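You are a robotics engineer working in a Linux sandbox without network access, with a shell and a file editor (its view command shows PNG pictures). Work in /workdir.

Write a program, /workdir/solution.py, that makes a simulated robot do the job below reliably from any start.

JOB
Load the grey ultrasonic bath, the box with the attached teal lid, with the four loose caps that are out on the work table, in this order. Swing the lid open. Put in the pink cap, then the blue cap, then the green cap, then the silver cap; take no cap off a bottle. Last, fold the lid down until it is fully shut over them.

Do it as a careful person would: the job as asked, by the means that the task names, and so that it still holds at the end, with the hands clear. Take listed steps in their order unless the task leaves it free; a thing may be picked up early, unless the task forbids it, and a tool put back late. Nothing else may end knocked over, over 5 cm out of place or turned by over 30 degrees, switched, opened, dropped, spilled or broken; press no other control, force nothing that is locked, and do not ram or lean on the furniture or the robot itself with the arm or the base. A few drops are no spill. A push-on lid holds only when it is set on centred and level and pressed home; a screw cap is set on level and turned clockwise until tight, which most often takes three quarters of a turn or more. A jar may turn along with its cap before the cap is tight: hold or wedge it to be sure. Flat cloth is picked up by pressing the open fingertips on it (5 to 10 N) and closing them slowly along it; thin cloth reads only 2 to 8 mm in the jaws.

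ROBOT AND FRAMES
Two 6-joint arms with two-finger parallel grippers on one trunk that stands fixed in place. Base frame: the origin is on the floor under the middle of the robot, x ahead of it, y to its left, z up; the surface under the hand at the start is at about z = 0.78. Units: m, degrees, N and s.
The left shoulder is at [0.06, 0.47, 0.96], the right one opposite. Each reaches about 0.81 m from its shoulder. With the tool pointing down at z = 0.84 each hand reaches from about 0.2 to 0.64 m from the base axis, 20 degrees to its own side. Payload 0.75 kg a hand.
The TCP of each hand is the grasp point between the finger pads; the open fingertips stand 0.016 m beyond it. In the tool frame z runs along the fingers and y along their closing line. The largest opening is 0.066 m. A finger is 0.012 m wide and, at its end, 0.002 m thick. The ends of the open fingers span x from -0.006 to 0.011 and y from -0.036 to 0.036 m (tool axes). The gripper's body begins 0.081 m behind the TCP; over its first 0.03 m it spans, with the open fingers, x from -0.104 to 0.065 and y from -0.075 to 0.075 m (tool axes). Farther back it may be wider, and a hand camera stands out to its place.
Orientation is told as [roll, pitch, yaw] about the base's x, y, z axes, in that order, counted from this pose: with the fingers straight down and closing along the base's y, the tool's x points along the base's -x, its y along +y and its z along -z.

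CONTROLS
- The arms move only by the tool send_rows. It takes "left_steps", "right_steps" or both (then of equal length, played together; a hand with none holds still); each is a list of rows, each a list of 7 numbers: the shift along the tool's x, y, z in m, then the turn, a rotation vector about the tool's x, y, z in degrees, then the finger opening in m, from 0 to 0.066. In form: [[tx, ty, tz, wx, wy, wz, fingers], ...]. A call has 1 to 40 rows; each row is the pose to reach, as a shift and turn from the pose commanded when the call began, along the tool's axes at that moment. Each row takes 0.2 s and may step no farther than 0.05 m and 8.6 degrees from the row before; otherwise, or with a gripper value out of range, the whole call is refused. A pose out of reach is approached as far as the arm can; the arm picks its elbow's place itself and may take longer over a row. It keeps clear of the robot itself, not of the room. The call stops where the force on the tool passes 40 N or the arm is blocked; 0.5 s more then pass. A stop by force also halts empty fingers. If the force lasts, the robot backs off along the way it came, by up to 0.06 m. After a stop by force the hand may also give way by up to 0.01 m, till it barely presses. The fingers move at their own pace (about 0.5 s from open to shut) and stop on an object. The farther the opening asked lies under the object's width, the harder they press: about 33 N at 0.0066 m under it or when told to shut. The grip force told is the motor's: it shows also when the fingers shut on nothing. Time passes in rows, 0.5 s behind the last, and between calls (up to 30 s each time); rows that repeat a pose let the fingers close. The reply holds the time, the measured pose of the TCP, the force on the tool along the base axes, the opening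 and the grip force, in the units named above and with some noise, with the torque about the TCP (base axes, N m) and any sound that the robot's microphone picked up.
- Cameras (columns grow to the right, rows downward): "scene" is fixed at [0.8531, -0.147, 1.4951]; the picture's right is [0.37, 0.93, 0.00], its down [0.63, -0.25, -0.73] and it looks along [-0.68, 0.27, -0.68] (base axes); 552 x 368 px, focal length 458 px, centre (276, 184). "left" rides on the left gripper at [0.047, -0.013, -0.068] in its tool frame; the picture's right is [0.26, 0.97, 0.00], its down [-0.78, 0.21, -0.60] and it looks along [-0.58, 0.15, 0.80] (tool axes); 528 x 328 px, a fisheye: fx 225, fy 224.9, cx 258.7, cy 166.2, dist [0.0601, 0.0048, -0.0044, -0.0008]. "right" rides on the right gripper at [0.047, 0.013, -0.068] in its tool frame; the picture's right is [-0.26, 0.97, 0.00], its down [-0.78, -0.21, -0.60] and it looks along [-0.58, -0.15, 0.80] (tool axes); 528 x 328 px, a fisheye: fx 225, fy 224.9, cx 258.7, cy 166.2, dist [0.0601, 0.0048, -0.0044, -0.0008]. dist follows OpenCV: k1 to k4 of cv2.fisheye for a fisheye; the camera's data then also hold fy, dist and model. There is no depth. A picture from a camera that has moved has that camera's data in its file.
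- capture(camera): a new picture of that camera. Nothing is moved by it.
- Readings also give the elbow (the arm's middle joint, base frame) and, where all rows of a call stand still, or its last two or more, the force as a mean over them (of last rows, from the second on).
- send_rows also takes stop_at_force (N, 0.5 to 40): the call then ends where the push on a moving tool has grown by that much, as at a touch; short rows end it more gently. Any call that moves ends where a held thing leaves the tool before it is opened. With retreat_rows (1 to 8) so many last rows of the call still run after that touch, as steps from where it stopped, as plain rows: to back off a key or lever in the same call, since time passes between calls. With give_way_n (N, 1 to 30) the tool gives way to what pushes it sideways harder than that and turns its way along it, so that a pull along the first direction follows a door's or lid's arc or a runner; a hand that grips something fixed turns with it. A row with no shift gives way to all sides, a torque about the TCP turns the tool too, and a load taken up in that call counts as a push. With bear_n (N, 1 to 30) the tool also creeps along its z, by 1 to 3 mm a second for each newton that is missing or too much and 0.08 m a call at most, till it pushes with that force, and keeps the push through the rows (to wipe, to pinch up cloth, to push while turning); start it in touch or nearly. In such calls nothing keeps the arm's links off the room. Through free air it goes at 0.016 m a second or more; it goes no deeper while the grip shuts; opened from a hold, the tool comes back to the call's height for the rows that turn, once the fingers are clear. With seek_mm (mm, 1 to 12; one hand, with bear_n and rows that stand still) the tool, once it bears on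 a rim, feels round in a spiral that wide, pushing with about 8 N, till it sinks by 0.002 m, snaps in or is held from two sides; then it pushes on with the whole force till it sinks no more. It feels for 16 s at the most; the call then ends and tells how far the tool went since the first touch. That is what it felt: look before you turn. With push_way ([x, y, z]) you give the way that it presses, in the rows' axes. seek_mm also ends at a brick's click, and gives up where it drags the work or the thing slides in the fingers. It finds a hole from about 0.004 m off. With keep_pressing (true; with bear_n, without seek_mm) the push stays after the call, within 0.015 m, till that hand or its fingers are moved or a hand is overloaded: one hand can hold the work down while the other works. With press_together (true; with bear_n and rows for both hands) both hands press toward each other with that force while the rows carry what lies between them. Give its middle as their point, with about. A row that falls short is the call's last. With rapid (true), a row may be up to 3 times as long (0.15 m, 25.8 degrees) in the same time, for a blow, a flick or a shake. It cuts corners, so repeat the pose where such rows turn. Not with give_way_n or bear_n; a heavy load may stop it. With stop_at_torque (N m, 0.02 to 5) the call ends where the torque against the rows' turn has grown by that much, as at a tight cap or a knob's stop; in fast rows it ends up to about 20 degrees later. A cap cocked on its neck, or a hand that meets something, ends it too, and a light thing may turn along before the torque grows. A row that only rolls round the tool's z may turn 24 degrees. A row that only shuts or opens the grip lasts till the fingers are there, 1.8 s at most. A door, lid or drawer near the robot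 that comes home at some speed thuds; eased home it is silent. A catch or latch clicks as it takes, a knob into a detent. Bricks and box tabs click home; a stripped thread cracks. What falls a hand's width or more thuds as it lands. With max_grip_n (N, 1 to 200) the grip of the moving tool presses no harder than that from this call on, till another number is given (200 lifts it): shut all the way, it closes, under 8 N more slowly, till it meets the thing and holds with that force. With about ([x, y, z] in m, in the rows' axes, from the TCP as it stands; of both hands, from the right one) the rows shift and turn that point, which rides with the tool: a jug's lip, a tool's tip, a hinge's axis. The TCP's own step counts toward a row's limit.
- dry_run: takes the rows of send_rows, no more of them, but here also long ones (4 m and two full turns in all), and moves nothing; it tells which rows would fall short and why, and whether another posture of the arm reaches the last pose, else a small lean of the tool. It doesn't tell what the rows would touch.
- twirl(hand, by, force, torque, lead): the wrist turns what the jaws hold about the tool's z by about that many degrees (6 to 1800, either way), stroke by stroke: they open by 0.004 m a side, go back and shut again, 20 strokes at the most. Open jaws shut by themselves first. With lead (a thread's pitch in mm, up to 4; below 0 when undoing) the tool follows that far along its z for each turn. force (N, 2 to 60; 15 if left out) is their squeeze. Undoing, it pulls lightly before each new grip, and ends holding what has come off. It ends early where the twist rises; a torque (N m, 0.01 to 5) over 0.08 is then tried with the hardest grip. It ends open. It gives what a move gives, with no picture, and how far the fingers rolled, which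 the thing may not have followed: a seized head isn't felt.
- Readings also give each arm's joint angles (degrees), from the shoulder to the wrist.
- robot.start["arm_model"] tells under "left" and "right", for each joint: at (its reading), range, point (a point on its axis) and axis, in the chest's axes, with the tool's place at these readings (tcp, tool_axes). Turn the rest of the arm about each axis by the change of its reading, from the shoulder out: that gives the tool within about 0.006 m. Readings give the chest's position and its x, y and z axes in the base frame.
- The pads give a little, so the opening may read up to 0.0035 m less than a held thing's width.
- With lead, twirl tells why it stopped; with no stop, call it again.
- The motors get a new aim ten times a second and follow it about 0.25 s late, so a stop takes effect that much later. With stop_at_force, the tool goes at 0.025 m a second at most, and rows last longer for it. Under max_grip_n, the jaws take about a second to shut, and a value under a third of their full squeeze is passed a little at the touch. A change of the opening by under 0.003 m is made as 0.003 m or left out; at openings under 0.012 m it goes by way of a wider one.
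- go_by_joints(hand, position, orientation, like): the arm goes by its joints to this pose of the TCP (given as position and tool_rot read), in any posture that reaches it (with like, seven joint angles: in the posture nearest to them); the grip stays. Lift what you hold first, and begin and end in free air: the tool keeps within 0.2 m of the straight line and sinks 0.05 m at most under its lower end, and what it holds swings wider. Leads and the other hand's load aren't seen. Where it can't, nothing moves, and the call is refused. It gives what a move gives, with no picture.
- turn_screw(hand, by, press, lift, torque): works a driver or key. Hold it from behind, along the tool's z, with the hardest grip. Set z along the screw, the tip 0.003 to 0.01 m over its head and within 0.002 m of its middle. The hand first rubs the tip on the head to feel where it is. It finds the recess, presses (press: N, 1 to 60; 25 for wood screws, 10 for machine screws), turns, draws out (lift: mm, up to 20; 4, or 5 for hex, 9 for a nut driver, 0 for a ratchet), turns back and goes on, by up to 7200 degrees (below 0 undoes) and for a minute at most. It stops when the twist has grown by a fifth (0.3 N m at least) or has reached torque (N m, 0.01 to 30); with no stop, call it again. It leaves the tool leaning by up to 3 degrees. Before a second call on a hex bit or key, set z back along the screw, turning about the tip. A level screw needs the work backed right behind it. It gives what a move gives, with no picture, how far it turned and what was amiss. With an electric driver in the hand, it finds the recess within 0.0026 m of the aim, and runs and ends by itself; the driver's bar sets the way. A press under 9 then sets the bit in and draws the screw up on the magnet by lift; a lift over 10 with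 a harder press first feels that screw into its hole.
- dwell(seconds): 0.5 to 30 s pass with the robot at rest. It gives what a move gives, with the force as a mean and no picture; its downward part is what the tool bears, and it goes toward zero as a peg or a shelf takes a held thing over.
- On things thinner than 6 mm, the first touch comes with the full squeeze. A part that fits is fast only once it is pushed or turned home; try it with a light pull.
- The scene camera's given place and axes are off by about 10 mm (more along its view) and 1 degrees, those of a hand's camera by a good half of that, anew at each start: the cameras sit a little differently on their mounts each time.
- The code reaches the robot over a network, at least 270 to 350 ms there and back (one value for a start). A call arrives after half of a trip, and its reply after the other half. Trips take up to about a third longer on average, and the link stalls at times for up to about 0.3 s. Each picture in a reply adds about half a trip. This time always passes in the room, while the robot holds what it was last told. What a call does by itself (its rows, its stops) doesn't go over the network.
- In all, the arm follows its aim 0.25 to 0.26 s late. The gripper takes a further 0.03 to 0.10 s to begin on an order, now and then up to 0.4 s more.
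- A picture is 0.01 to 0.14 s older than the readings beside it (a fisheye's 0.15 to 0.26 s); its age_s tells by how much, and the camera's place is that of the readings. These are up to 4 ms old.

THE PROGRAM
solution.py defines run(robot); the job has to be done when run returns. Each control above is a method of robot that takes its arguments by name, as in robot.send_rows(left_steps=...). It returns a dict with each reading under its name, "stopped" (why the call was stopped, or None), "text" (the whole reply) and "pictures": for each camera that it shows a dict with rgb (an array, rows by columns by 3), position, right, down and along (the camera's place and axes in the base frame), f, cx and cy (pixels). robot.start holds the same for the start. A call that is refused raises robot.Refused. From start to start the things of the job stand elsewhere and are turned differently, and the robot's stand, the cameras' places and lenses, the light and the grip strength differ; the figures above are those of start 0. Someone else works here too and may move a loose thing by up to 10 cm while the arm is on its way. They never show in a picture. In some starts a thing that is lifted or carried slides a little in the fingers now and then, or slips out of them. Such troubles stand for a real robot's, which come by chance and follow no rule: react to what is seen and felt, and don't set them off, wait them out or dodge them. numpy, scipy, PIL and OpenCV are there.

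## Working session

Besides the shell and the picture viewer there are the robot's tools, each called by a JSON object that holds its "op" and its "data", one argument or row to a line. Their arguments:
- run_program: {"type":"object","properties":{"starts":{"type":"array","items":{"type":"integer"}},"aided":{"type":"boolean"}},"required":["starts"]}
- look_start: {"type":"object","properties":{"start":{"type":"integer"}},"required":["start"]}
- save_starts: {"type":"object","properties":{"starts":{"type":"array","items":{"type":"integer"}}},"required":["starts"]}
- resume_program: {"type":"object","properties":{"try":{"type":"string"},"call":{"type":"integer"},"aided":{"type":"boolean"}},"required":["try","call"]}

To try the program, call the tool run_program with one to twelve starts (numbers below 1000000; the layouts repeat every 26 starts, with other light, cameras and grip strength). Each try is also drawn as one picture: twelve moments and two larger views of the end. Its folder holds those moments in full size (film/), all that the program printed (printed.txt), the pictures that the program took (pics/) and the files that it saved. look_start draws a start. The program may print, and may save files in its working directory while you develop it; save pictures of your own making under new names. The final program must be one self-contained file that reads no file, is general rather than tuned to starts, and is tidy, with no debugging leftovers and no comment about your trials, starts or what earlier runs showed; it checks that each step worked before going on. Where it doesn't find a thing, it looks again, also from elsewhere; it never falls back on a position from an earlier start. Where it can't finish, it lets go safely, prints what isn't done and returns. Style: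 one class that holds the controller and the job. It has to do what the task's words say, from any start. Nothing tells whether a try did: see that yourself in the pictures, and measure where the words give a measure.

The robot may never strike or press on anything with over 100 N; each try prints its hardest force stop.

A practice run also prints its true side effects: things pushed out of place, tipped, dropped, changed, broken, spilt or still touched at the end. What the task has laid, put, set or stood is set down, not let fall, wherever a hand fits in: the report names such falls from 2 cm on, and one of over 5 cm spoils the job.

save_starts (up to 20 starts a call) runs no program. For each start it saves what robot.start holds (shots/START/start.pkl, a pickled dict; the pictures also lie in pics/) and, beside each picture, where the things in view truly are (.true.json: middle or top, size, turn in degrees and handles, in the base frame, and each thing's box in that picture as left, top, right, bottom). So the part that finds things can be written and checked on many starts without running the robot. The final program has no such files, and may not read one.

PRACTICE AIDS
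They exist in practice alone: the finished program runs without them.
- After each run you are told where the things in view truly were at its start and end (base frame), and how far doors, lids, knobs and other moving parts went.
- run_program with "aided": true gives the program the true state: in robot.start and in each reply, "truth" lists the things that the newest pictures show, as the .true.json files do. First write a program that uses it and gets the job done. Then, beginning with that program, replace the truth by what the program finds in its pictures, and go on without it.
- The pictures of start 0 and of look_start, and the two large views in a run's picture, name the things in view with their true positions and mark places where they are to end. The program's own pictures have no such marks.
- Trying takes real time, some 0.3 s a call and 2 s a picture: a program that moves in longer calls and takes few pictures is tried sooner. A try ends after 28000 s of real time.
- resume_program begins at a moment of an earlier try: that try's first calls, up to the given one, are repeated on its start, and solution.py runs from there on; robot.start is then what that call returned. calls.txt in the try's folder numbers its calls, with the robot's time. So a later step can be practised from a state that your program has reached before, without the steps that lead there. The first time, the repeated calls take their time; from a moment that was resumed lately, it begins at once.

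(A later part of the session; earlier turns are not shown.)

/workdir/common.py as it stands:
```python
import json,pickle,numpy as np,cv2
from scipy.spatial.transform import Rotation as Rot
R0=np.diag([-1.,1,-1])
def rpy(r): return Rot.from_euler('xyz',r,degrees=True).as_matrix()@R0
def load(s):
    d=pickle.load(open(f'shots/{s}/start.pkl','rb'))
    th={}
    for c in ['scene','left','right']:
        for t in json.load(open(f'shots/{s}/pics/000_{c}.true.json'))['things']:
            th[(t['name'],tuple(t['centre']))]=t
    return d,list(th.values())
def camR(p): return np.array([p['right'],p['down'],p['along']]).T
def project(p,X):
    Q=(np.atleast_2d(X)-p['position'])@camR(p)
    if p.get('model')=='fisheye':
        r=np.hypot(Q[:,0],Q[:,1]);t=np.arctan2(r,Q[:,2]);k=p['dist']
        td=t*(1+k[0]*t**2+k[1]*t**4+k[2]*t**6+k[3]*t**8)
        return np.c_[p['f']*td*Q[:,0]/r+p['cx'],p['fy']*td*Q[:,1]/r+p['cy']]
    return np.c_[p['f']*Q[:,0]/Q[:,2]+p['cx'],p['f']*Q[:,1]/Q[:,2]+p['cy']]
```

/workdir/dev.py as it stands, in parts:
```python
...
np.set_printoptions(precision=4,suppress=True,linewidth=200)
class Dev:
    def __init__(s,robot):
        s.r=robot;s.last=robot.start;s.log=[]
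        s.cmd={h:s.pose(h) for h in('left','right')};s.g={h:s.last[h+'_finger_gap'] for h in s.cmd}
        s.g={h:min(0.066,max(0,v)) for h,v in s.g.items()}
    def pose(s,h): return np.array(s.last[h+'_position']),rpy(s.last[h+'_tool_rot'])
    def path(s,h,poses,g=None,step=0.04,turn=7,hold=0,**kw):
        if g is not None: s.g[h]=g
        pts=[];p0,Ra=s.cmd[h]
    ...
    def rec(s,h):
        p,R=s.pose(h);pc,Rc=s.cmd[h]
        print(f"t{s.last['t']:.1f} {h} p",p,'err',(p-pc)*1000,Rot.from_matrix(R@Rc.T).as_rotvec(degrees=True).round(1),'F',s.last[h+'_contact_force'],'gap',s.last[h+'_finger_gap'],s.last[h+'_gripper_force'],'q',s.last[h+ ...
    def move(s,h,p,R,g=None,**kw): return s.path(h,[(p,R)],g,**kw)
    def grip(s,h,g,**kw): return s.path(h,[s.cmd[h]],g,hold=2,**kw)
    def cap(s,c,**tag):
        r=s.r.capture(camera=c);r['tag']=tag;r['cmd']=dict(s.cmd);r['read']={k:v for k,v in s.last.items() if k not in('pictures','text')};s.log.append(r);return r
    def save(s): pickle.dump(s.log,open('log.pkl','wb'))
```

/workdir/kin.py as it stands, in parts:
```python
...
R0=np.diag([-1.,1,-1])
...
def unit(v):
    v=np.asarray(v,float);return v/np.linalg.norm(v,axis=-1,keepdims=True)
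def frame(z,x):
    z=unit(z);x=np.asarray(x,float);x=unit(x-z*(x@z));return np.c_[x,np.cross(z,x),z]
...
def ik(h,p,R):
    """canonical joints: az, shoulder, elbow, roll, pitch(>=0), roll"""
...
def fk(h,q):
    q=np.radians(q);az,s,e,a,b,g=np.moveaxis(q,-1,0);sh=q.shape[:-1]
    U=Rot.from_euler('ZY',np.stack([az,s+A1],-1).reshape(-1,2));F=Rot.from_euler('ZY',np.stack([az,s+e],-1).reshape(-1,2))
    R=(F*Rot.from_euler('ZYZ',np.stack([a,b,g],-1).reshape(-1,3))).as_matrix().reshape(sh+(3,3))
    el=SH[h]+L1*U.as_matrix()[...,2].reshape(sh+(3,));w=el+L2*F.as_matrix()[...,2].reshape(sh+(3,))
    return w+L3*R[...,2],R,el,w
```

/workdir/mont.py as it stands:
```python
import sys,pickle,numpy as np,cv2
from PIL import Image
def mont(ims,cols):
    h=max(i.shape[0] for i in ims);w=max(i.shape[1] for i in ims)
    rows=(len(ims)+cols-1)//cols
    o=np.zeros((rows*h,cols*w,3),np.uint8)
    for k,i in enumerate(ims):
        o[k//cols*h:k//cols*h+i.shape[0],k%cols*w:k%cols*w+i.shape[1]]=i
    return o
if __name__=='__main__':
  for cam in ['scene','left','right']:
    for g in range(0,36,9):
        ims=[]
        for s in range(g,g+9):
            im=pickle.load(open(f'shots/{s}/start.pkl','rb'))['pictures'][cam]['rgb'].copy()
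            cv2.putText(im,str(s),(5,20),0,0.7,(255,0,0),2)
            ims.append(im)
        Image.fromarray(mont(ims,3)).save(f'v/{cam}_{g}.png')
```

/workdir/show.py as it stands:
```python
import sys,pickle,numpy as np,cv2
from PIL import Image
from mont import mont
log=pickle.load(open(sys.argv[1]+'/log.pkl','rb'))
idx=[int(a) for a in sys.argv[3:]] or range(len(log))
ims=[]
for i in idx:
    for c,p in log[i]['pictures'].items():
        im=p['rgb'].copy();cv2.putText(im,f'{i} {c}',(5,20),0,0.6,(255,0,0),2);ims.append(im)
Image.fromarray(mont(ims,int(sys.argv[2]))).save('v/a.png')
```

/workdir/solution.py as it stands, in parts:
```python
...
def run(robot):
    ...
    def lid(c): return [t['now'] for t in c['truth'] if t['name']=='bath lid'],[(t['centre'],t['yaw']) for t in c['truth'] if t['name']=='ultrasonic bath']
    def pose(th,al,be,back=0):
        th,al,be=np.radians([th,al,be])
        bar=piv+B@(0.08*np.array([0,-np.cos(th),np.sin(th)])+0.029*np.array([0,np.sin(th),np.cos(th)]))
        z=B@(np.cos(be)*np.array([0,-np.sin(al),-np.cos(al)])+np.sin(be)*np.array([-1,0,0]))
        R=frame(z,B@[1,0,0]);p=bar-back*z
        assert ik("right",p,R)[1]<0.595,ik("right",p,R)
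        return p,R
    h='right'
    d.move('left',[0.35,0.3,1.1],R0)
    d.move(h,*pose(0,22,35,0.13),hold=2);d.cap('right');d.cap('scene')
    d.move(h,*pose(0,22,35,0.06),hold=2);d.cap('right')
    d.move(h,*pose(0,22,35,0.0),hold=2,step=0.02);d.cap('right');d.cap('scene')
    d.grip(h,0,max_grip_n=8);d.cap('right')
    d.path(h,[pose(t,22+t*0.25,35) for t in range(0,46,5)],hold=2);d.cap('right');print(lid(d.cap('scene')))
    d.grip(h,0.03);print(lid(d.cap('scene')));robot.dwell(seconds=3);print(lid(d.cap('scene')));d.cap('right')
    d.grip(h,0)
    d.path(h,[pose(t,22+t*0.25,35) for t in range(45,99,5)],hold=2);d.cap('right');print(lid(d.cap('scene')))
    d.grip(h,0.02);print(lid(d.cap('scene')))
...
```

View /workdir/v/a.png

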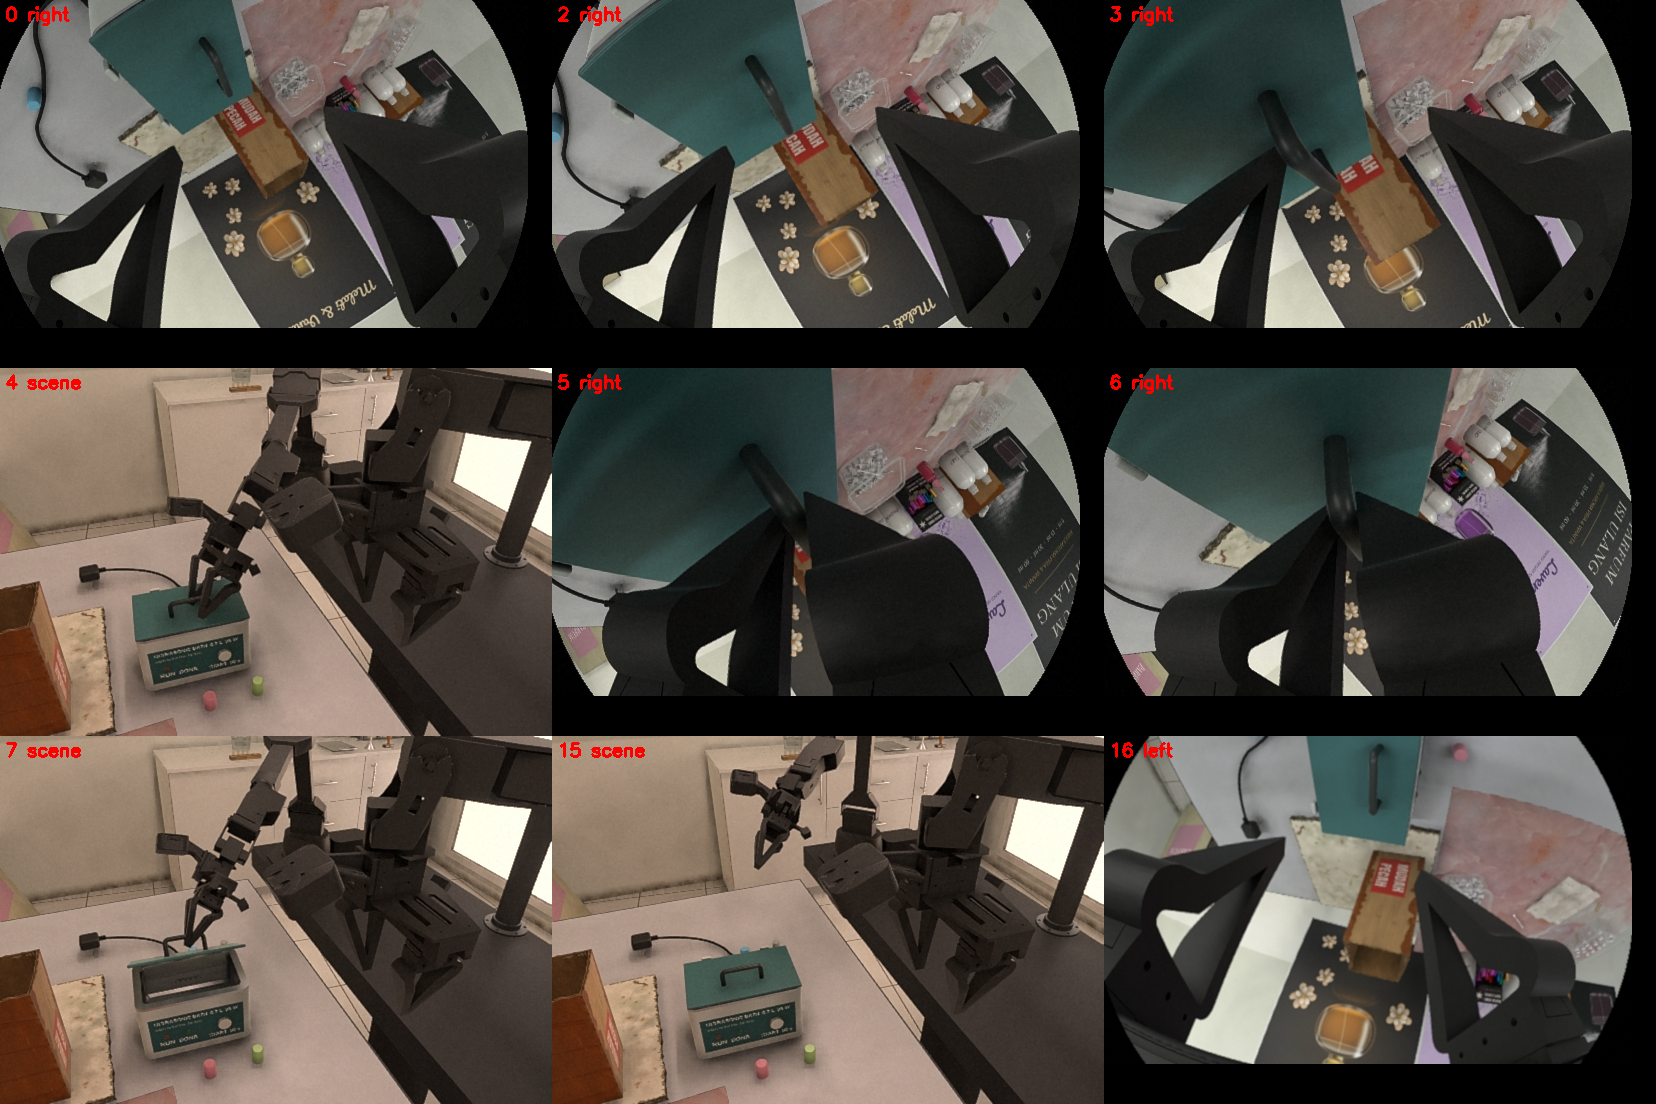

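```bash
cd /workdir; python3 - <<'E'
s=open('solution.py').read()
a=s.index("    d.move(h,*pose(0,22,35,0.13)")
s=s[:a]+'''    off=np.array([0,-0.008,0])
    def P(*a,dz=0):
        p,R=pose(*a);return p+off+[0,0,dz],R
    d.move(h,*P(0,22,35,0.1),hold=2)
    d.move(h,*P(0,22,35,-0.003),hold=2,step=0.02)
    d.grip(h,0,max_grip_n=8)
    last=0
    for top in [70,80,90,100]:
        d.path(h,[P(t,22+t*0.2,35,dz=min(t/2000,0.01)) for t in range(last,top+1,5)],hold=2);last=top;print(top,lid(d.cap('scene')))
        if top==70: continue
        d.grip(h,0.014);print('released',lid(d.cap('scene')))
        d.grip(h,0)
    d.grip(h,0.02);print(lid(d.cap('scene')))
    d.move(h,*P(100,42,35,0.1),hold=2);d.cap('right');print(lid(d.cap('scene')))
    d.move(h,[0.35,-0.25,1.1],R0)
    for p,z in [([0.40,0.04,1.06],[0.1,-0.1,-1]),([0.40,0.02,1.0],[0.1,-0.1,-1]),([0.43,0.03,0.96],[0.1,-0.3,-1]),([0.44,0.1,0.98],[0.1,-0.2,-1])]:
        R=frame(z,[-1,0.3,0]);print(ik('left',np.array(p),R))
        d.move('left',p,R,hold=2);d.cap('left')
    d.move('left',[0.35,0.3,1.1],R0);d.cap('scene')
    d.save()
'''
open('solution.py','w').write(s)
E
```

```text
(no output)
```

{"op": "run_program", "data": {
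  "starts": [2],
  "aided": true
}}

```text
start 2: the program ran to its end; ended at 55 s after 37 calls; force stops 0; side effects: none; picture: runs/008_start2/film.png
truly, at the start (base frame, m): bath lid middle [0.489, -0.005, 0.903], turned to -0.0 degrees (shut 0.0, open 100.0); spray cap middle [0.49, 0.1, 0.794], turned -90.0 degrees; spray cap middle [0.449, -0.201, 0.794], turned -89.0 degrees; spray cap middle [0.41, 0.1, 0.794], turned -90.0 degrees; roll-on cap middle [0.38, -0.2, 0.794], turned -90.0 degrees; bath start button middle [0.451, 0.055, 0.836], slid to -0.0 (shut 0.0, open 0.003); ultrasonic bath middle [0.489, -0.01, 0.842], turned 176.0 degrees; ultrasonic bath cord middle [0.471, -0.194, 0.791]
truly, at the end (base frame, m): bath lid middle [0.485, -0.074, 0.962], turned to 96.6 degrees (shut 0.0, open 100.0); spray cap middle [0.49, 0.1, 0.794], turned -90.0 degrees; bath top [0.488, -0.005, 0.835], turned 178.0 degrees; spray cap middle [0.449, -0.201, 0.794], turned -90.0 degrees; spray cap middle [0.41, 0.1, 0.794], turned -90.0 degrees; roll-on cap middle [0.38, -0.2, 0.794], turned -90.0 degrees; ultrasonic bath cord middle [0.471, -0.195, 0.791]; bath start button middle [0.448, 0.056, 0.836], slid to -0.0 (shut 0.0, open 0.003); ultrasonic bath middle [0.488, -0.008, 0.842], turned 178.0 degrees; ultrasonic bath plug middle [0.65, -0.3, 0.801], turned -90.0 degrees
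truly, parts that move: bath lid turns from 0 (shut) to 100 (open) degrees: -0 at the start, -0 to 97.3 on the way, 96.6 at the end; bath start button slides from 0 (shut) to 3 (open) mm: -0 at the start, -0 to -0 on the way, -0 at the end
-0.1048  0.9776] err [  2.7229  -0.8706 -13.4   ] [-0.8  1.2 -0.7] F [14.0, 11.9, -0.1] gap 0.007 7.0 q [41.6, 15.3, 0.0, 99.7, -10.1, 15.5, 67.8]
t31.3 right p [ 0.4841 -0.117   0.9719] err [  2.0613   0.3479 -12.8488] [-0.4  1.7 -0.3] F [16.4, 13.6, 0.0] gap 0.007 6.0 q [39.7, 14.1, 0.0, 103.4, 1.4, 11.6, 57.0]
100 ([97.2], [([0.488, -0.008, 0.842], 178.0)])
t33.4 right p [ 0.4837 -0.117   0.973 ] err [  1.6613   0.3479 -11.7488] [-0.5  1.5 -0. ] F [10.3, 9.1, -5.7] gap 0.014 0.0 q [39.7, 13.9, 0.0, 103.5, 1.9, 11.7, 56.0]
released ([97.3], [([0.488, -0.008, 0.842], 178.0)])
t35.7 right p [ 0.4838 -0.1176  0.9734] err [  1.7613  -0.2521 -11.3488] [-0.8  1.3 -0.3] F [9.4, 8.5, 0.7] gap 0.0077 6.4 q [39.8, 13.8, 0.0, 103.5, -0.3, 11.6, 58.2]
t37.4 right p [ 0.4835 -0.1173  0.9736] err [  1.4613   0.0479 -11.1488] [-0.5  1.4 -0.3] F [11.1, 9.6, -1.8] gap 0.0198 0.1 q [39.8, 13.8, 0.0, 103.6, 0.1, 11.6, 58.0]
([96.6], [([0.488, -0.008, 0.842], 178.0)])
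t39.6 right p [ 0.4247 -0.1674  1.0294] err [ 3.7027  0.6253 -6.2237] [-0.   0.9 -0.3] F [14.0, 9.8, -0.6] gap 0.0198 0.0 q [39.6, -4.1, 0.0, 115.6, 0.6, 16.7, 57.4]
([96.6], [([0.488, -0.008, 0.842], 178.0)])
t43.0 right p [ 0.3493 -0.2526  1.101 ] err [-0.7 -2.6  1. ] [ 0.9 -0.4 -0.2] F [-13.2, -9.9, -10.3] gap 0.0198 0.0 q [36.6, 0.4, 0.0, 81.7, 0.5, 97.1, 36.9]
(array([-52.0241,  40.6771,  27.9519,   1.0085, 103.3792, -35.2604]), np.float64(0.5995629936539549))
t45.6 left p [0.3989 0.0424 1.0634] err [-1.1  2.4  3.4] [-0.6  0.   0.2] F [-19.2, 25.0, -15.3] gap 0.066 0.2 q [51.8, 39.1, 0.0, 30.2, -0.5, 102.2, 35.4]
(array([-53.3389,  40.4317,  40.305 ,   1.1639,  91.2975, -36.7697]), np.float64(0.5866489220837873))
t47.7 left p [0.4005 0.0223 1.0061] err [0.5 2.3 6.1] [-0.7 -0.2  0. ] F [-4.1, 6.7, 0.3] gap 0.066 0.1 q [53.0, 39.4, 0.0, 41.2, -0.8, 90.8, 36.6]
(array([-47.4905,  34.7233,  59.4803,  -7.528 ,  69.8528, -30.4603]), np.float64(0.5531931851293429))
t49.8 left p [0.427  0.0307 0.9424] err [ -3.    0.7 -17.6] [1.3 1.2 0. ] F [19.4, -22.2, 2.6] gap 0.066 0.1 q [47.7, 36.0, 0.0, 60.3, 7.5, 69.5, 30.5]
(array([-42.5582,  27.1868,  67.5082,  -4.6507,  73.5555, -25.698 ]), np.float64(0.5345286119559184))
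t51.9 left p [0.4377 0.0947 0.9669] err [ -2.3  -5.3 -13.1] [0.5 1.1 0.1] F [17.4, -17.1, 0.9] gap 0.066 0.1 q [43.0, 28.8, 0.0, 67.3, 5.0, 73.3, 26.2]
t54.6 left p [0.3531 0.2967 1.0947] err [ 3.1 -3.3 -5.3] [-0.5  0.7 -0.2] F [14.7, -8.2, 7.1] gap 0.066 0.0 q [30.1, -3.1, 0.0, 87.1, 0.8, 96.4, 29.9]
```

```bash
cd /workdir; grep -E "^(released|[0-9]+ )" runs/008_start2/printed.txt; python3 show.py runs/008_start2 3 8 9 10 11 12 13 14; grep -h '"bath"' -r runs/008_start2/ --include=*.json | head -2; python3 -c "
import pickle
l=pickle.load(open('runs/008_start2/log.pkl','rb'))
for r in l:
    print([t for t in r['truth'] if t['name']=='bath'])" | tail -1
```

```text
70 ([69.1], [([0.487, -0.008, 0.842], 178.0)])
80 ([78.4], [([0.488, -0.008, 0.842], 178.0)])
released ([78.5], [([0.488, -0.008, 0.842], 178.0)])
90 ([86.9], [([0.488, -0.008, 0.842], 178.0)])
released ([87.0], [([0.488, -0.008, 0.842], 178.0)])
100 ([97.2], [([0.488, -0.008, 0.842], 178.0)])
released ([97.3], [([0.488, -0.008, 0.842], 178.0)])
[{'name': 'bath', 'top': [0.488, -0.005, 0.835], 'size': [0.138, 0.074], 'yaw': 178.0}]
```

View /workdir/v/a.png

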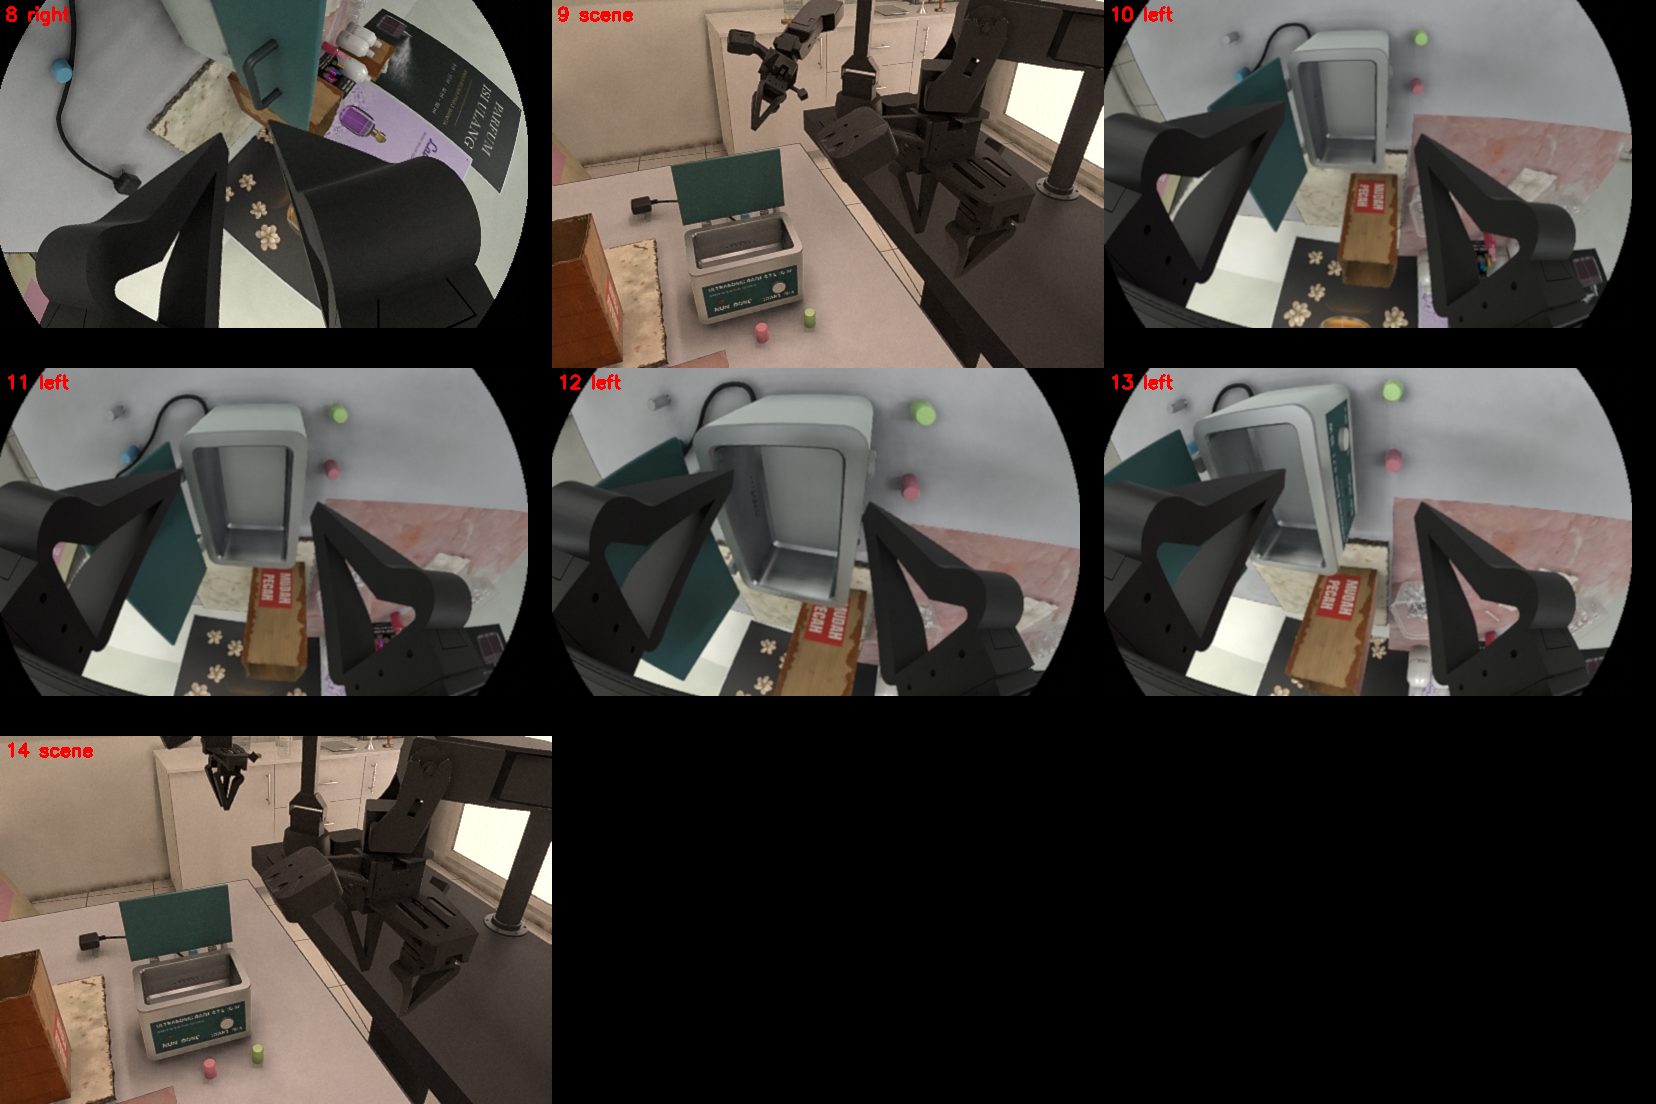

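```bash
cd /workdir; cat > solution.py <<'E'
import sys;sys.path.insert(0,'/workdir')
from dev import *
def jpath(h,q0,q1):
    n=int(np.abs(q1-q0).max()/4)+2
    p,R,_,_=fk(h,q0+(q1-q0)*np.linspace(0,1,n)[1:,None]);return p,R
def run(robot):
    d=Dev(robot)
    T={t['name']:t for t in robot.start['truth']}
    c=np.array(T['bath lid']['centre']);rng=np.random.default_rng(int(c[0]*1000))
    d.cap('scene')
    d.move('left',[0.3,0.35,1.1],R0);d.move('right',[0.3,-0.35,1.1],R0)
    for h in ['left','right']:
        for g in [0.066,0.03,0.0]:
            d.grip(h,g);d.cap(h,kind='fingers')
        d.grip(h,0.066)
        home=d.cmd[h]
        for k in range(24):
            while True:
                q0=ik(h,*d.cmd[h])[0]
                u=unit(rng.normal(size=3)*[0.6,0.6,0.2]+[0.2,0,-1]);dist=rng.uniform(0.17,0.3)
                R=frame(u,rng.normal(size=3))@Rot.from_euler('y',rng.uniform(18,24),degrees=True).as_matrix()
                p=c-u*dist-R@[0.047,0,-0.068]
                q,r=ik(h,p,R)
                if r>0.595 or abs(q[3])>100 or not 15<q[4]<115 or abs(q[5])>160 or q[1]>65 or np.abs(q-q0).max()>130: continue
                P,Rs=jpath(h,q0,q)
                pts=P[:,None]+np.einsum('nij,kj->nki',Rs,np.array([[0,0.04,0.01],[0,-0.04,0.01],[0,0.08,-0.08],[0,-0.08,-0.08],[-0.11,0,-0.1],[0.07,0,-0.08]]))
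                if pts[...,2].min()<0.97 or pts[...,0].max()>0.65 or (pts[...,1]*(1 if h=='left' else -1)).min()<-0.2: continue
                break
            d.path(h,list(zip(P,Rs)),hold=3);d.cap(h,kind='view')
        P,Rs=jpath(h,ik(h,*d.cmd[h])[0],ik(h,*home)[0]);d.path(h,list(zip(P,Rs)))
    d.save()
E
cat > quiet.py <<'E'
E
sed -i 's/^        print(f"t{s.last/        if s.verbose: print(f"t{s.last/; s/^class Dev:/class Dev:\n    verbose=False/' dev.py
```

```text
(no output)
```

{"op": "run_program", "data": {
  "starts": [2,6,9,13,19],
  "aided": true
}}

```text
start 2: the program ran to its end; ended at 314 s after 116 calls; force stops 0; side effects: none; picture: runs/009_start2/film.png
truly, at the start (base frame, m): bath lid middle [0.489, -0.005, 0.903], turned to -0.0 degrees (shut 0.0, open 100.0); spray cap middle [0.49, 0.1, 0.794], turned -90.0 degrees; spray cap middle [0.449, -0.201, 0.794], turned -89.0 degrees; spray cap middle [0.41, 0.1, 0.794], turned -90.0 degrees; roll-on cap middle [0.38, -0.2, 0.794], turned -90.0 degrees; bath start button middle [0.451, 0.055, 0.836], slid to -0.0 (shut 0.0, open 0.003); ultrasonic bath middle [0.489, -0.01, 0.842], turned 176.0 degrees; ultrasonic bath cord middle [0.471, -0.194, 0.791]
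truly, at the end (base frame, m): bath lid middle [0.489, -0.005, 0.903], turned to -0.0 degrees (shut 0.0, open 100.0); spray cap middle [0.49, 0.1, 0.794], turned -90.0 degrees; spray cap middle [0.449, -0.201, 0.794], turned -89.0 degrees; spray cap middle [0.41, 0.1, 0.794], turned -90.0 degrees; roll-on cap middle [0.38, -0.2, 0.794], turned -90.0 degrees; ultrasonic bath cord middle [0.471, -0.194, 0.791]; bath start button middle [0.451, 0.055, 0.836], slid to -0.0 (shut 0.0, open 0.003)
truly, parts that move: bath lid turns from 0 (shut) to 100 (open) degrees: -0 at the start, -0 to -0 on the way, -0 at the end; bath start button slides from 0 (shut) to 3 (open) mm: -0 at the start, -0 to -0 on the way, -0 at the end

start 6: the program ran to its end; ended at 305 s after 118 calls; force stops 0; side effects: none; picture: runs/009_start6/film.png
truly, at the start (base frame, m): bath lid middle [0.396, 0.007, 0.903], turned to -0.0 degrees (shut 0.0, open 100.0); spray cap middle [0.49, 0.15, 0.794], turned -90.0 degrees; spray cap middle [0.45, -0.15, 0.794], turned -90.0 degrees; spray cap middle [0.41, 0.15, 0.794], turned -90.0 degrees; roll-on cap middle [0.38, -0.15, 0.794], turned -90.0 degrees; bath start button middle [0.427, -0.057, 0.836], slid to -0.0 (shut 0.0, open 0.003); ultrasonic bath middle [0.397, 0.012, 0.842], turned -10.0 degrees; ultrasonic bath cord middle [0.557, -0.082, 0.791]
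truly, at the end (base frame, m): bath lid middle [0.396, 0.007, 0.903], turned to -0.0 degrees (shut 0.0, open 100.0); spray cap middle [0.49, 0.15, 0.794], turned -90.0 degrees; bath top [0.396, 0.009, 0.835], turned -10.0 degrees; spray cap middle [0.45, -0.15, 0.794], turned -90.0 degrees; spray cap middle [0.41, 0.15, 0.794], turned -90.0 degrees; roll-on cap middle [0.38, -0.15, 0.794], turned -90.0 degrees; bath start button middle [0.427, -0.057, 0.836], slid to -0.0 (shut 0.0, open 0.003); ultrasonic bath middle [0.397, 0.012, 0.842], turned -10.0 degrees
truly, parts that move: bath lid turns from 0 (shut) to 100 (open) degrees: -0 at the start, -0 to -0 on the way, -0 at the end; bath start button slides from 0 (shut) to 3 (open) mm: -0 at the start, -0 to -0 on the way, -0 at the end

start 9: the program ran to its end; ended at 286 s after 117 calls; force stops 0; side effects: none; picture: runs/009_start9/film.png
truly, at the start (base frame, m): bath lid middle [0.365, 0.001, 0.903], turned to -0.0 degrees (shut 0.0, open 100.0); spray cap middle [0.49, 0.15, 0.794], turned -90.0 degrees; spray cap middle [0.45, -0.15, 0.794], turned -90.0 degrees; spray cap middle [0.41, 0.15, 0.794], turned -90.0 degrees; roll-on cap middle [0.38, -0.15, 0.794], turned -90.0 degrees; bath start button middle [0.379, -0.069, 0.836], slid to -0.0 (shut 0.0, open 0.003); ultrasonic bath middle [0.367, 0.006, 0.842], turned -24.0 degrees; ultrasonic bath cord middle [0.553, -0.089, 0.791]; ultrasonic bath plug middle [0.65, -0.25, 0.801], turned -90.0 degrees
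truly, at the end (base frame, m): bath lid middle [0.365, 0.001, 0.903], turned to -0.0 degrees (shut 0.0, open 100.0); spray cap middle [0.49, 0.15, 0.794], turned -90.0 degrees; bath top [0.366, 0.003, 0.835], turned -24.0 degrees; spray cap middle [0.45, -0.15, 0.794], turned -90.0 degrees; spray cap middle [0.41, 0.15, 0.794], turned -90.0 degrees; roll-on cap middle [0.38, -0.15, 0.794], turned -90.0 degrees; bath start button middle [0.379, -0.069, 0.836], slid to -0.0 (shut 0.0, open 0.003); ultrasonic bath middle [0.367, 0.006, 0.842], turned -24.0 degrees
truly, parts that move: bath lid turns from 0 (shut) to 100 (open) degrees: -0 at the start, -0 to -0 on the way, -0 at the end; bath start button slides from 0 (shut) to 3 (open) mm: -0 at the start, -0 to -0 on the way, -0 at the end

start 13: the program ran to its end; ended at 313 s after 116 calls; force stops 0; side effects: none; picture: runs/009_start13/film.png
truly, at the start (base frame, m): bath lid middle [0.455, 0.019, 0.903], turned to -0.0 degrees (shut 0.0, open 100.0); spray cap middle [0.49, 0.15, 0.794], turned -90.0 degrees; spray cap middle [0.45, -0.15, 0.794], turned -90.0 degrees; spray cap middle [0.41, 0.15, 0.794], turned -90.0 degrees; roll-on cap middle [0.38, -0.15, 0.794], turned -90.0 degrees; bath start button middle [0.467, 0.09, 0.836], slid to -0.0 (shut 0.0, open 0.003); ultrasonic bath middle [0.452, 0.016, 0.842], turned 135.0 degrees; ultrasonic bath cord middle [0.469, -0.116, 0.791]
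truly, at the end (base frame, m): bath lid middle [0.455, 0.019, 0.903], turned to -0.0 degrees (shut 0.0, open 100.0); spray cap middle [0.49, 0.15, 0.794], turned -90.0 degrees; bath top [0.454, 0.018, 0.835], turned 135.0 degrees; spray cap middle [0.45, -0.15, 0.794], turned -90.0 degrees; spray cap middle [0.41, 0.15, 0.794], turned -90.0 degrees; roll-on cap middle [0.38, -0.15, 0.794], turned -90.0 degrees; bath start button middle [0.467, 0.09, 0.836], slid to -0.0 (shut 0.0, open 0.003); ultrasonic bath cord middle [0.469, -0.116, 0.791]
truly, parts that move: bath lid turns from 0 (shut) to 100 (open) degrees: -0 at the start, -0 to -0 on the way, -0 at the end; bath start button slides from 0 (shut) to 3 (open) mm: -0 at the start, -0 to -0 on the way, -0 at the end

start 19: the program ran to its end; ended at 300 s after 119 calls; force stops 0; side effects: none; picture: runs/009_start19/film.png
truly, at the start (base frame, m): bath lid middle [0.394, -0.059, 0.903], turned to -0.0 degrees (shut 0.0, open 100.0); spray cap middle [0.49, 0.1, 0.794], turned -90.0 degrees; spray cap middle [0.45, -0.2, 0.794], turned -90.0 degrees; spray cap middle [0.41, 0.1, 0.794], turned -90.0 degrees; roll-on cap middle [0.38, -0.2, 0.794], turned -90.0 degrees; bath start button middle [0.324, -0.076, 0.836], slid to -0.0 (shut 0.0, open 0.003); ultrasonic bath middle [0.399, -0.061, 0.842], turned -113.0 degrees; ultrasonic bath cord middle [0.479, -0.284, 0.793]
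truly, at the end (base frame, m): bath lid middle [0.394, -0.059, 0.903], turned to -0.0 degrees (shut 0.0, open 100.0); spray cap middle [0.49, 0.1, 0.794], turned -90.0 degrees; spray cap middle [0.45, -0.2, 0.794], turned -90.0 degrees; spray cap middle [0.41, 0.1, 0.794], turned -90.0 degrees; roll-on cap middle [0.38, -0.2, 0.794], turned -90.0 degrees; ultrasonic bath cord middle [0.479, -0.284, 0.793]; bath start button middle [0.324, -0.076, 0.836], slid to -0.0 (shut 0.0, open 0.003); ultrasonic bath middle [0.399, -0.061, 0.842], turned -113.0 degrees
truly, parts that move: bath lid turns from 0 (shut) to 100 (open) degrees: -0 at the start, -0 to -0 on the way, -0 at the end; bath start button slides from 0 (shut) to 3 (open) mm: -0 at the start, -0 to -0 on the way, -0 at the end
```

```bash
cd /workdir; python3 show.py runs/009_start13 3 1 2 3 4 5 6 7 8 33 34 35 36
```

```text
(no output)
```

View /workdir/v/a.png

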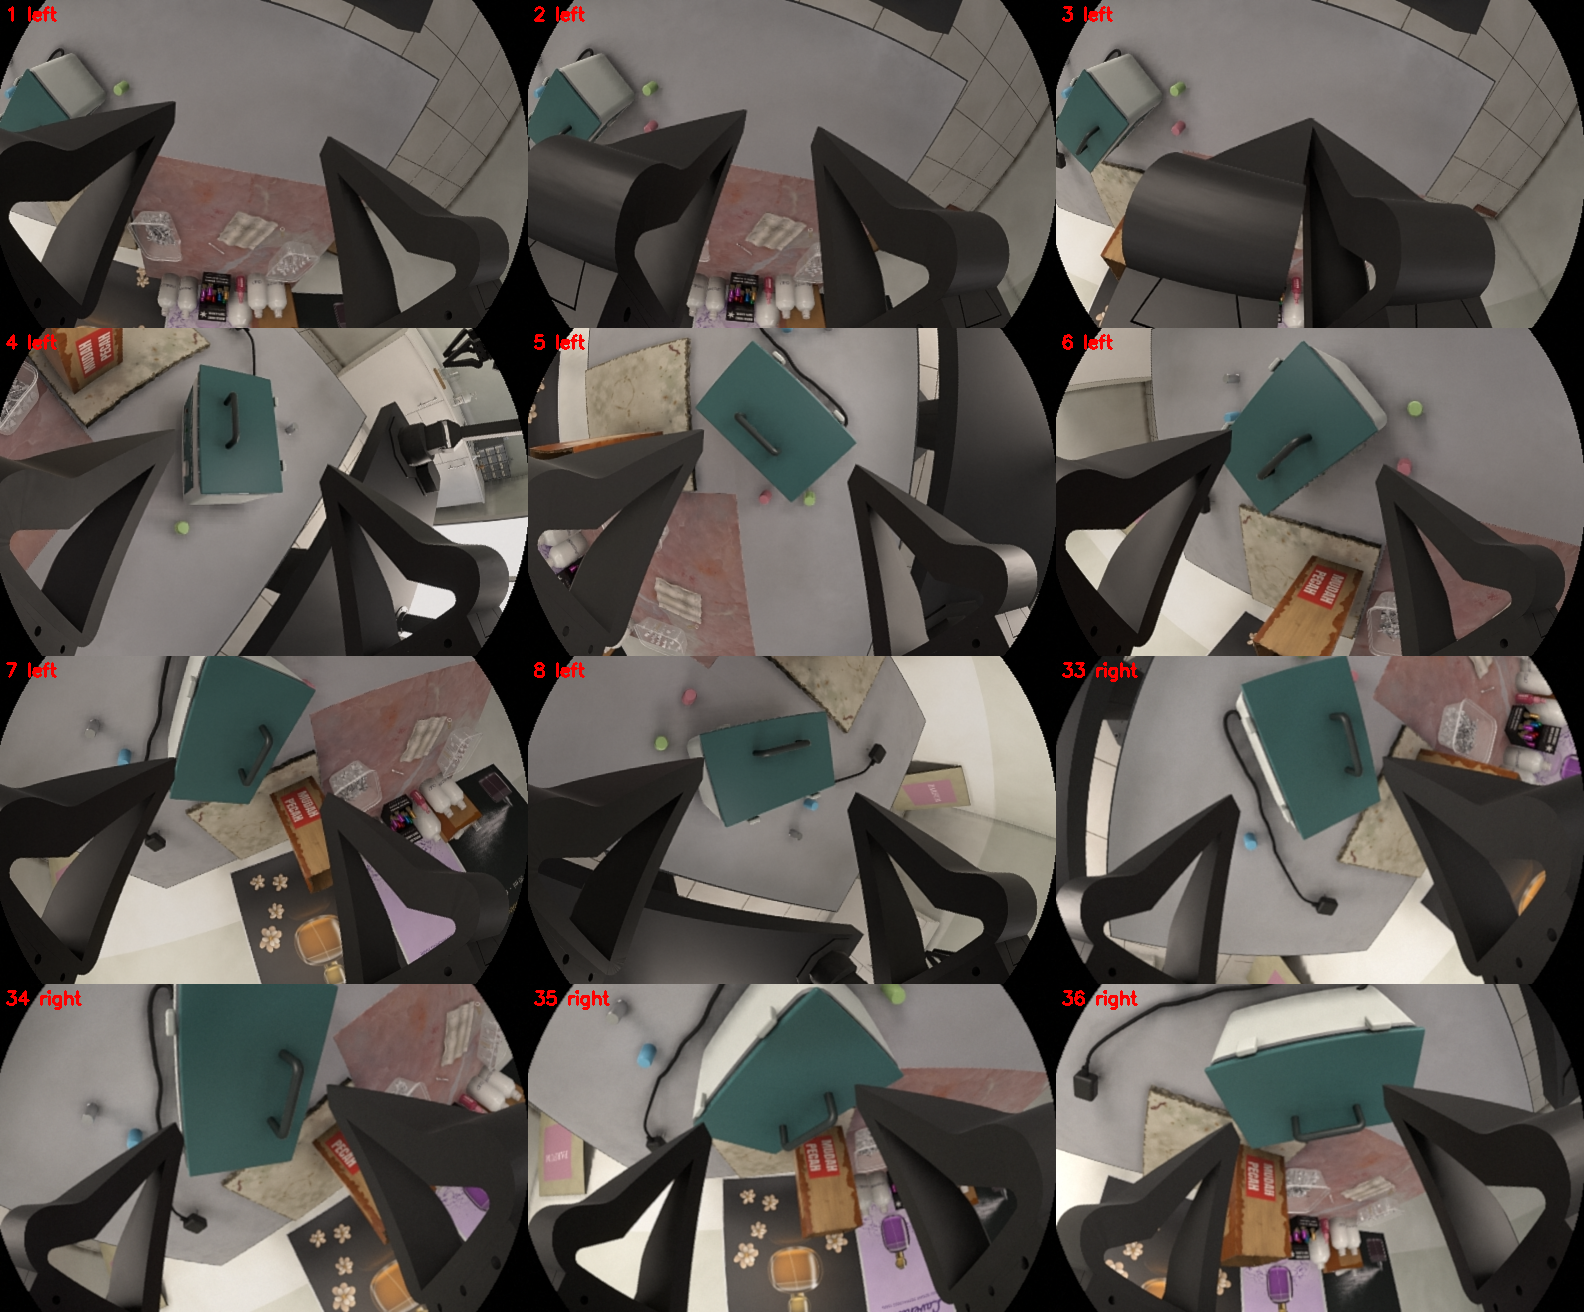

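```bash
cd /workdir; cat > t5.py <<'E'
from common import *
np.set_printoptions(precision=2,suppress=True,linewidth=200)
def chroma(rgb):
    l=np.log(rgb.astype(np.float32)+6)
    return np.stack([l[...,1]-l[...,0],l[...,2]-l[...,1],l[...,1]],-1)
rows={}
dims=[]
for s in range(40):
    d,th=load(s)
    for c in ['scene','left','right']:
        p=d['pictures'][c];C=chroma(cv2.GaussianBlur(p['rgb'],(0,0),0.8))
        g=np.mgrid[0.32:0.6:0.01,-0.3:0.4:0.01].reshape(2,-1).T;uv=project(p,np.c_[g,np.full(len(g),0.78)]).astype(int)
        ok=(uv[:,0]>=0)&(uv[:,0]<C.shape[1])&(uv[:,1]>=0)&(uv[:,1]<C.shape[0]);v=C[uv[ok,1],uv[ok,0]];v=v[v[:,2]>np.percentile(v[:,2],75)-0.4]
        W=np.median(v,0);rows.setdefault('table',[]).append(W);C=C-W
        for t in json.load(open(f'shots/{s}/pics/000_{c}.true.json'))['things']:
            if 'box' not in t: continue
            b=t['box']
            if 'cap' in t['name']:
                x,y=t['centre'][:2];n='silver' if 'roll' in t['name'] else 'blue' if y<0 else 'pink' if round(x,2) in(0.49,0.54) else 'green'
                u,v=(b[0]+b[2])//2,(b[1]+b[3])//2
                if v>=C.shape[0]-1 or u>=C.shape[1]-1 or u<1 or v<1: continue
                rows.setdefault(n,[]).append(C[v-1:v+2,u-1:u+2].reshape(-1,3).mean(0))
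        m=((C[...,0]>0.25)&(C[...,1]<0.15)&(C[...,1]>-0.2)).astype(np.uint8);m=cv2.erode(m,np.ones((5,5)))
        if m.sum()>100: rows.setdefault('lid',[]).append(np.median(C[m>0],0))
for k,v in rows.items():
    print(k,len(v));print(np.percentile(v,[0,5,25,50,75,95,100],axis=0).T)
E
python3 t5.py
```

```text
table 120
[[-0.14 -0.05 -0.03 -0.01  0.01  0.04  0.08]
 [-0.09 -0.05 -0.02  0.    0.02  0.05  0.07]
 [ 4.76  4.86  5.01  5.1   5.18  5.33  5.4 ]]
pink 84
[[-0.44 -0.44 -0.41 -0.39 -0.37 -0.34 -0.21]
 [ 0.05  0.06  0.07  0.08  0.09  0.1   0.12]
 [-0.79 -0.68 -0.52 -0.4  -0.31 -0.22 -0.09]]
blue 104
[[ 0.28  0.33  0.4   0.41  0.43  0.44  0.46]
 [ 0.1   0.11  0.14  0.15  0.16  0.17  0.18]
 [-0.66 -0.44 -0.23 -0.13 -0.01  0.1   0.22]]
green 109
[[ 0.12  0.14  0.15  0.16  0.17  0.18  0.19]
 [-0.44 -0.43 -0.4  -0.39 -0.37 -0.34 -0.25]
 [-0.46 -0.3  -0.13  0.06  0.14  0.21  0.27]]
silver 116
[[ 0.    0.01  0.01  0.02  0.02  0.04  0.08]
 [-0.03 -0.03 -0.01 -0.    0.01  0.03  0.04]
 [-0.57 -0.44 -0.3  -0.22 -0.11  0.03  0.22]]
lid 120
[[ 0.28  0.32  0.39  0.42  0.44  0.46  0.49]
 [-0.02 -0.02 -0.01 -0.01 -0.    0.    0.01]
 [-0.63 -0.55 -0.48 -0.44 -0.42 -0.34 -0.3 ]]
```

```bash
cd /workdir; cat > vis.py <<'E'
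import numpy as np,cv2
from scipy.spatial.transform import Rotation as Rot
from scipy.ndimage import map_coordinates
from kin import unit
TABLE=0.78
class View:
    def __init__(s,pic):
        s.pic=pic;s.rgb=pic['rgb'].astype(np.float32);s.p=np.array(pic['position'],float)
        R=np.array([pic['right'],pic['down'],pic['along']]).T;s.R=Rot.from_matrix(R).as_matrix()
        s.f=np.array([pic['f'],pic.get('fy',pic['f'])]);s.c=np.array([pic['cx'],pic['cy']])-0.5
        s.k=np.array(pic['dist']) if pic.get('model')=='fisheye' else None
        s.h,s.w=s.rgb.shape[:2]
        s.smooth=cv2.GaussianBlur(s.rgb,(0,0),0.8)
        l=np.log(s.smooth+6);C=np.stack([l[...,1]-l[...,0],l[...,2]-l[...,1],l[...,1]],-1)
        g=np.mgrid[0.3:0.6:0.01,-0.3:0.4:0.01].reshape(2,-1).T
        uv=s.project(np.c_[g,np.full(len(g),TABLE)]);uv=uv[s.inside(uv)].astype(int)
        v=C[uv[:,1],uv[:,0]];v=v[np.hypot(v[:,0],v[:,1])<0.2];v=v[v[:,2]>np.percentile(v[:,2],75)-0.4]
        s.C=C-np.median(v,0)
    def inside(s,uv,m=2):
        ok=(uv[...,0]>=m)&(uv[...,0]<s.w-1-m)&(uv[...,1]>=m)&(uv[...,1]<s.h-1-m)
        if s.k is not None: ok&=np.hypot(uv[...,0]-s.c[0],uv[...,1]-s.c[1])<0.475*s.w
        return ok
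    def pixel(s,Q):
        if s.k is None: return s.c+s.f*Q[...,:2]/np.maximum(Q[...,2:],1e-6)
        r=np.hypot(Q[...,0],Q[...,1])+1e-12;t=np.minimum(np.arctan2(r,Q[...,2]),1.6);t2=t*t;k=s.k
        return s.c+s.f*Q[...,:2]*(t*(1+t2*(k[0]+t2*(k[1]+t2*(k[2]+t2*k[3]))))/r)[...,None]
    def project(s,X,p=None,R=None):
        return s.pixel((X-(s.p if p is None else p))@(s.R if R is None else R))
    def ray(s,uv):
        m=(np.asarray(uv,float)-s.c)/s.f
        if s.k is None: return unit(np.concatenate([m,np.ones(m.shape[:-1]+(1,))],-1))
        d=np.linalg.norm(m,axis=-1)+1e-12;t=d.copy();k=s.k
        for _ in range(8):
            t2=t*t;t=d/(1+t2*(k[0]+t2*(k[1]+t2*(k[2]+t2*k[3]))))
        return np.concatenate([m*(np.sin(t)/d)[...,None],np.cos(t)[...,None]],-1)
    def sample(s,im,uv):
        return np.stack([map_coordinates(im[...,c],[uv[...,1],uv[...,0]],order=1,mode='nearest') for c in range(3)],-1)
    def outline(s,mask,step=2):
        """sub-pixel boundary points, outward normals, outside colour"""
        cs=cv2.findContours(mask.astype(np.uint8),cv2.RETR_LIST,cv2.CHAIN_APPROX_NONE)[0]
        cs=[c[::step,0] for c in cs if len(c)>12]
        if not cs: return np.zeros((0,2)),np.zeros((0,2)),np.zeros((0,3))
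        P=np.concatenate(cs);P=P[s.inside(P,4)]
        m=cv2.GaussianBlur(mask.astype(np.float32),(0,0),1.8);gy,gx=np.gradient(m)
        N=-np.c_[gx[P[:,1],P[:,0]],gy[P[:,1],P[:,0]]];ok=np.linalg.norm(N,axis=1)>0.08;P=P[ok].astype(float);N=unit(N[ok])
        t=np.arange(-2.5,3.6,0.25);prof=s.sample(s.smooth,P[:,None]+t[:,None]*N[:,None])
        g=np.linalg.norm(prof[:,4:]-prof[:,:-4],axis=-1);t=t[2:-2]
        w=np.maximum(g-0.7*g.max(1,keepdims=True),0)+1e-9
        P=P+N*((w*t).sum(1)/w.sum(1))[:,None]
        return P,N,s.sample(s.C,P+3.5*N)
    def mask(s,name):
        a,b,l=np.moveaxis(s.C,-1,0)
        if name=='teal': m=(a>0.2)&(np.abs(b)<0.4*a-0.0)&(b<0.08)
        if name=='blue': m=(a>0.2)&(b>0.22*a)&(b<0.7*a)&(l>-0.9)
        if name=='green': m=(b<-0.2)&(a>-0.2*b)&(a<-0.8*b)&(l>-0.9)
        if name=='pink': m=(a<-0.22)&(b>-0.05*a)&(b<-0.5*a)&(l>-1.1)
        return cv2.morphologyEx(m.astype(np.uint8),cv2.MORPH_OPEN,np.ones((3,3),np.uint8))
E
cat > t6.py <<'E'
import pickle,sys
from vis import *
from kin import *
from mont import mont
from PIL import Image
log=pickle.load(open('runs/009_start6/log.pkl','rb'))
ims=[]
for i in [0,5,9,12,35,40]:
    v=View(list(log[i]['pictures'].values())[0]);im=cv2.resize(v.pic['rgb'],None,fx=2,fy=2,interpolation=cv2.INTER_CUBIC)
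    for n,col in [('teal',(255,0,0)),('blue',(255,255,0)),('green',(255,0,255)),('pink',(0,255,0))]:
        P,N,O=v.outline(v.mask(n))
        for p,o in zip(P,O):
            q=np.round(p*2+0.5).astype(int);im[q[1]:q[1]+2,q[0]:q[0]+2]=col if o[2]>-0.7 else (0,0,255)
    ims.append(im[:520,130:930] if i else im[216:,130:930])
Image.fromarray(mont(ims,2)).save('v/a.png')
E
python3 t6.py
```

```text
(no output)
```

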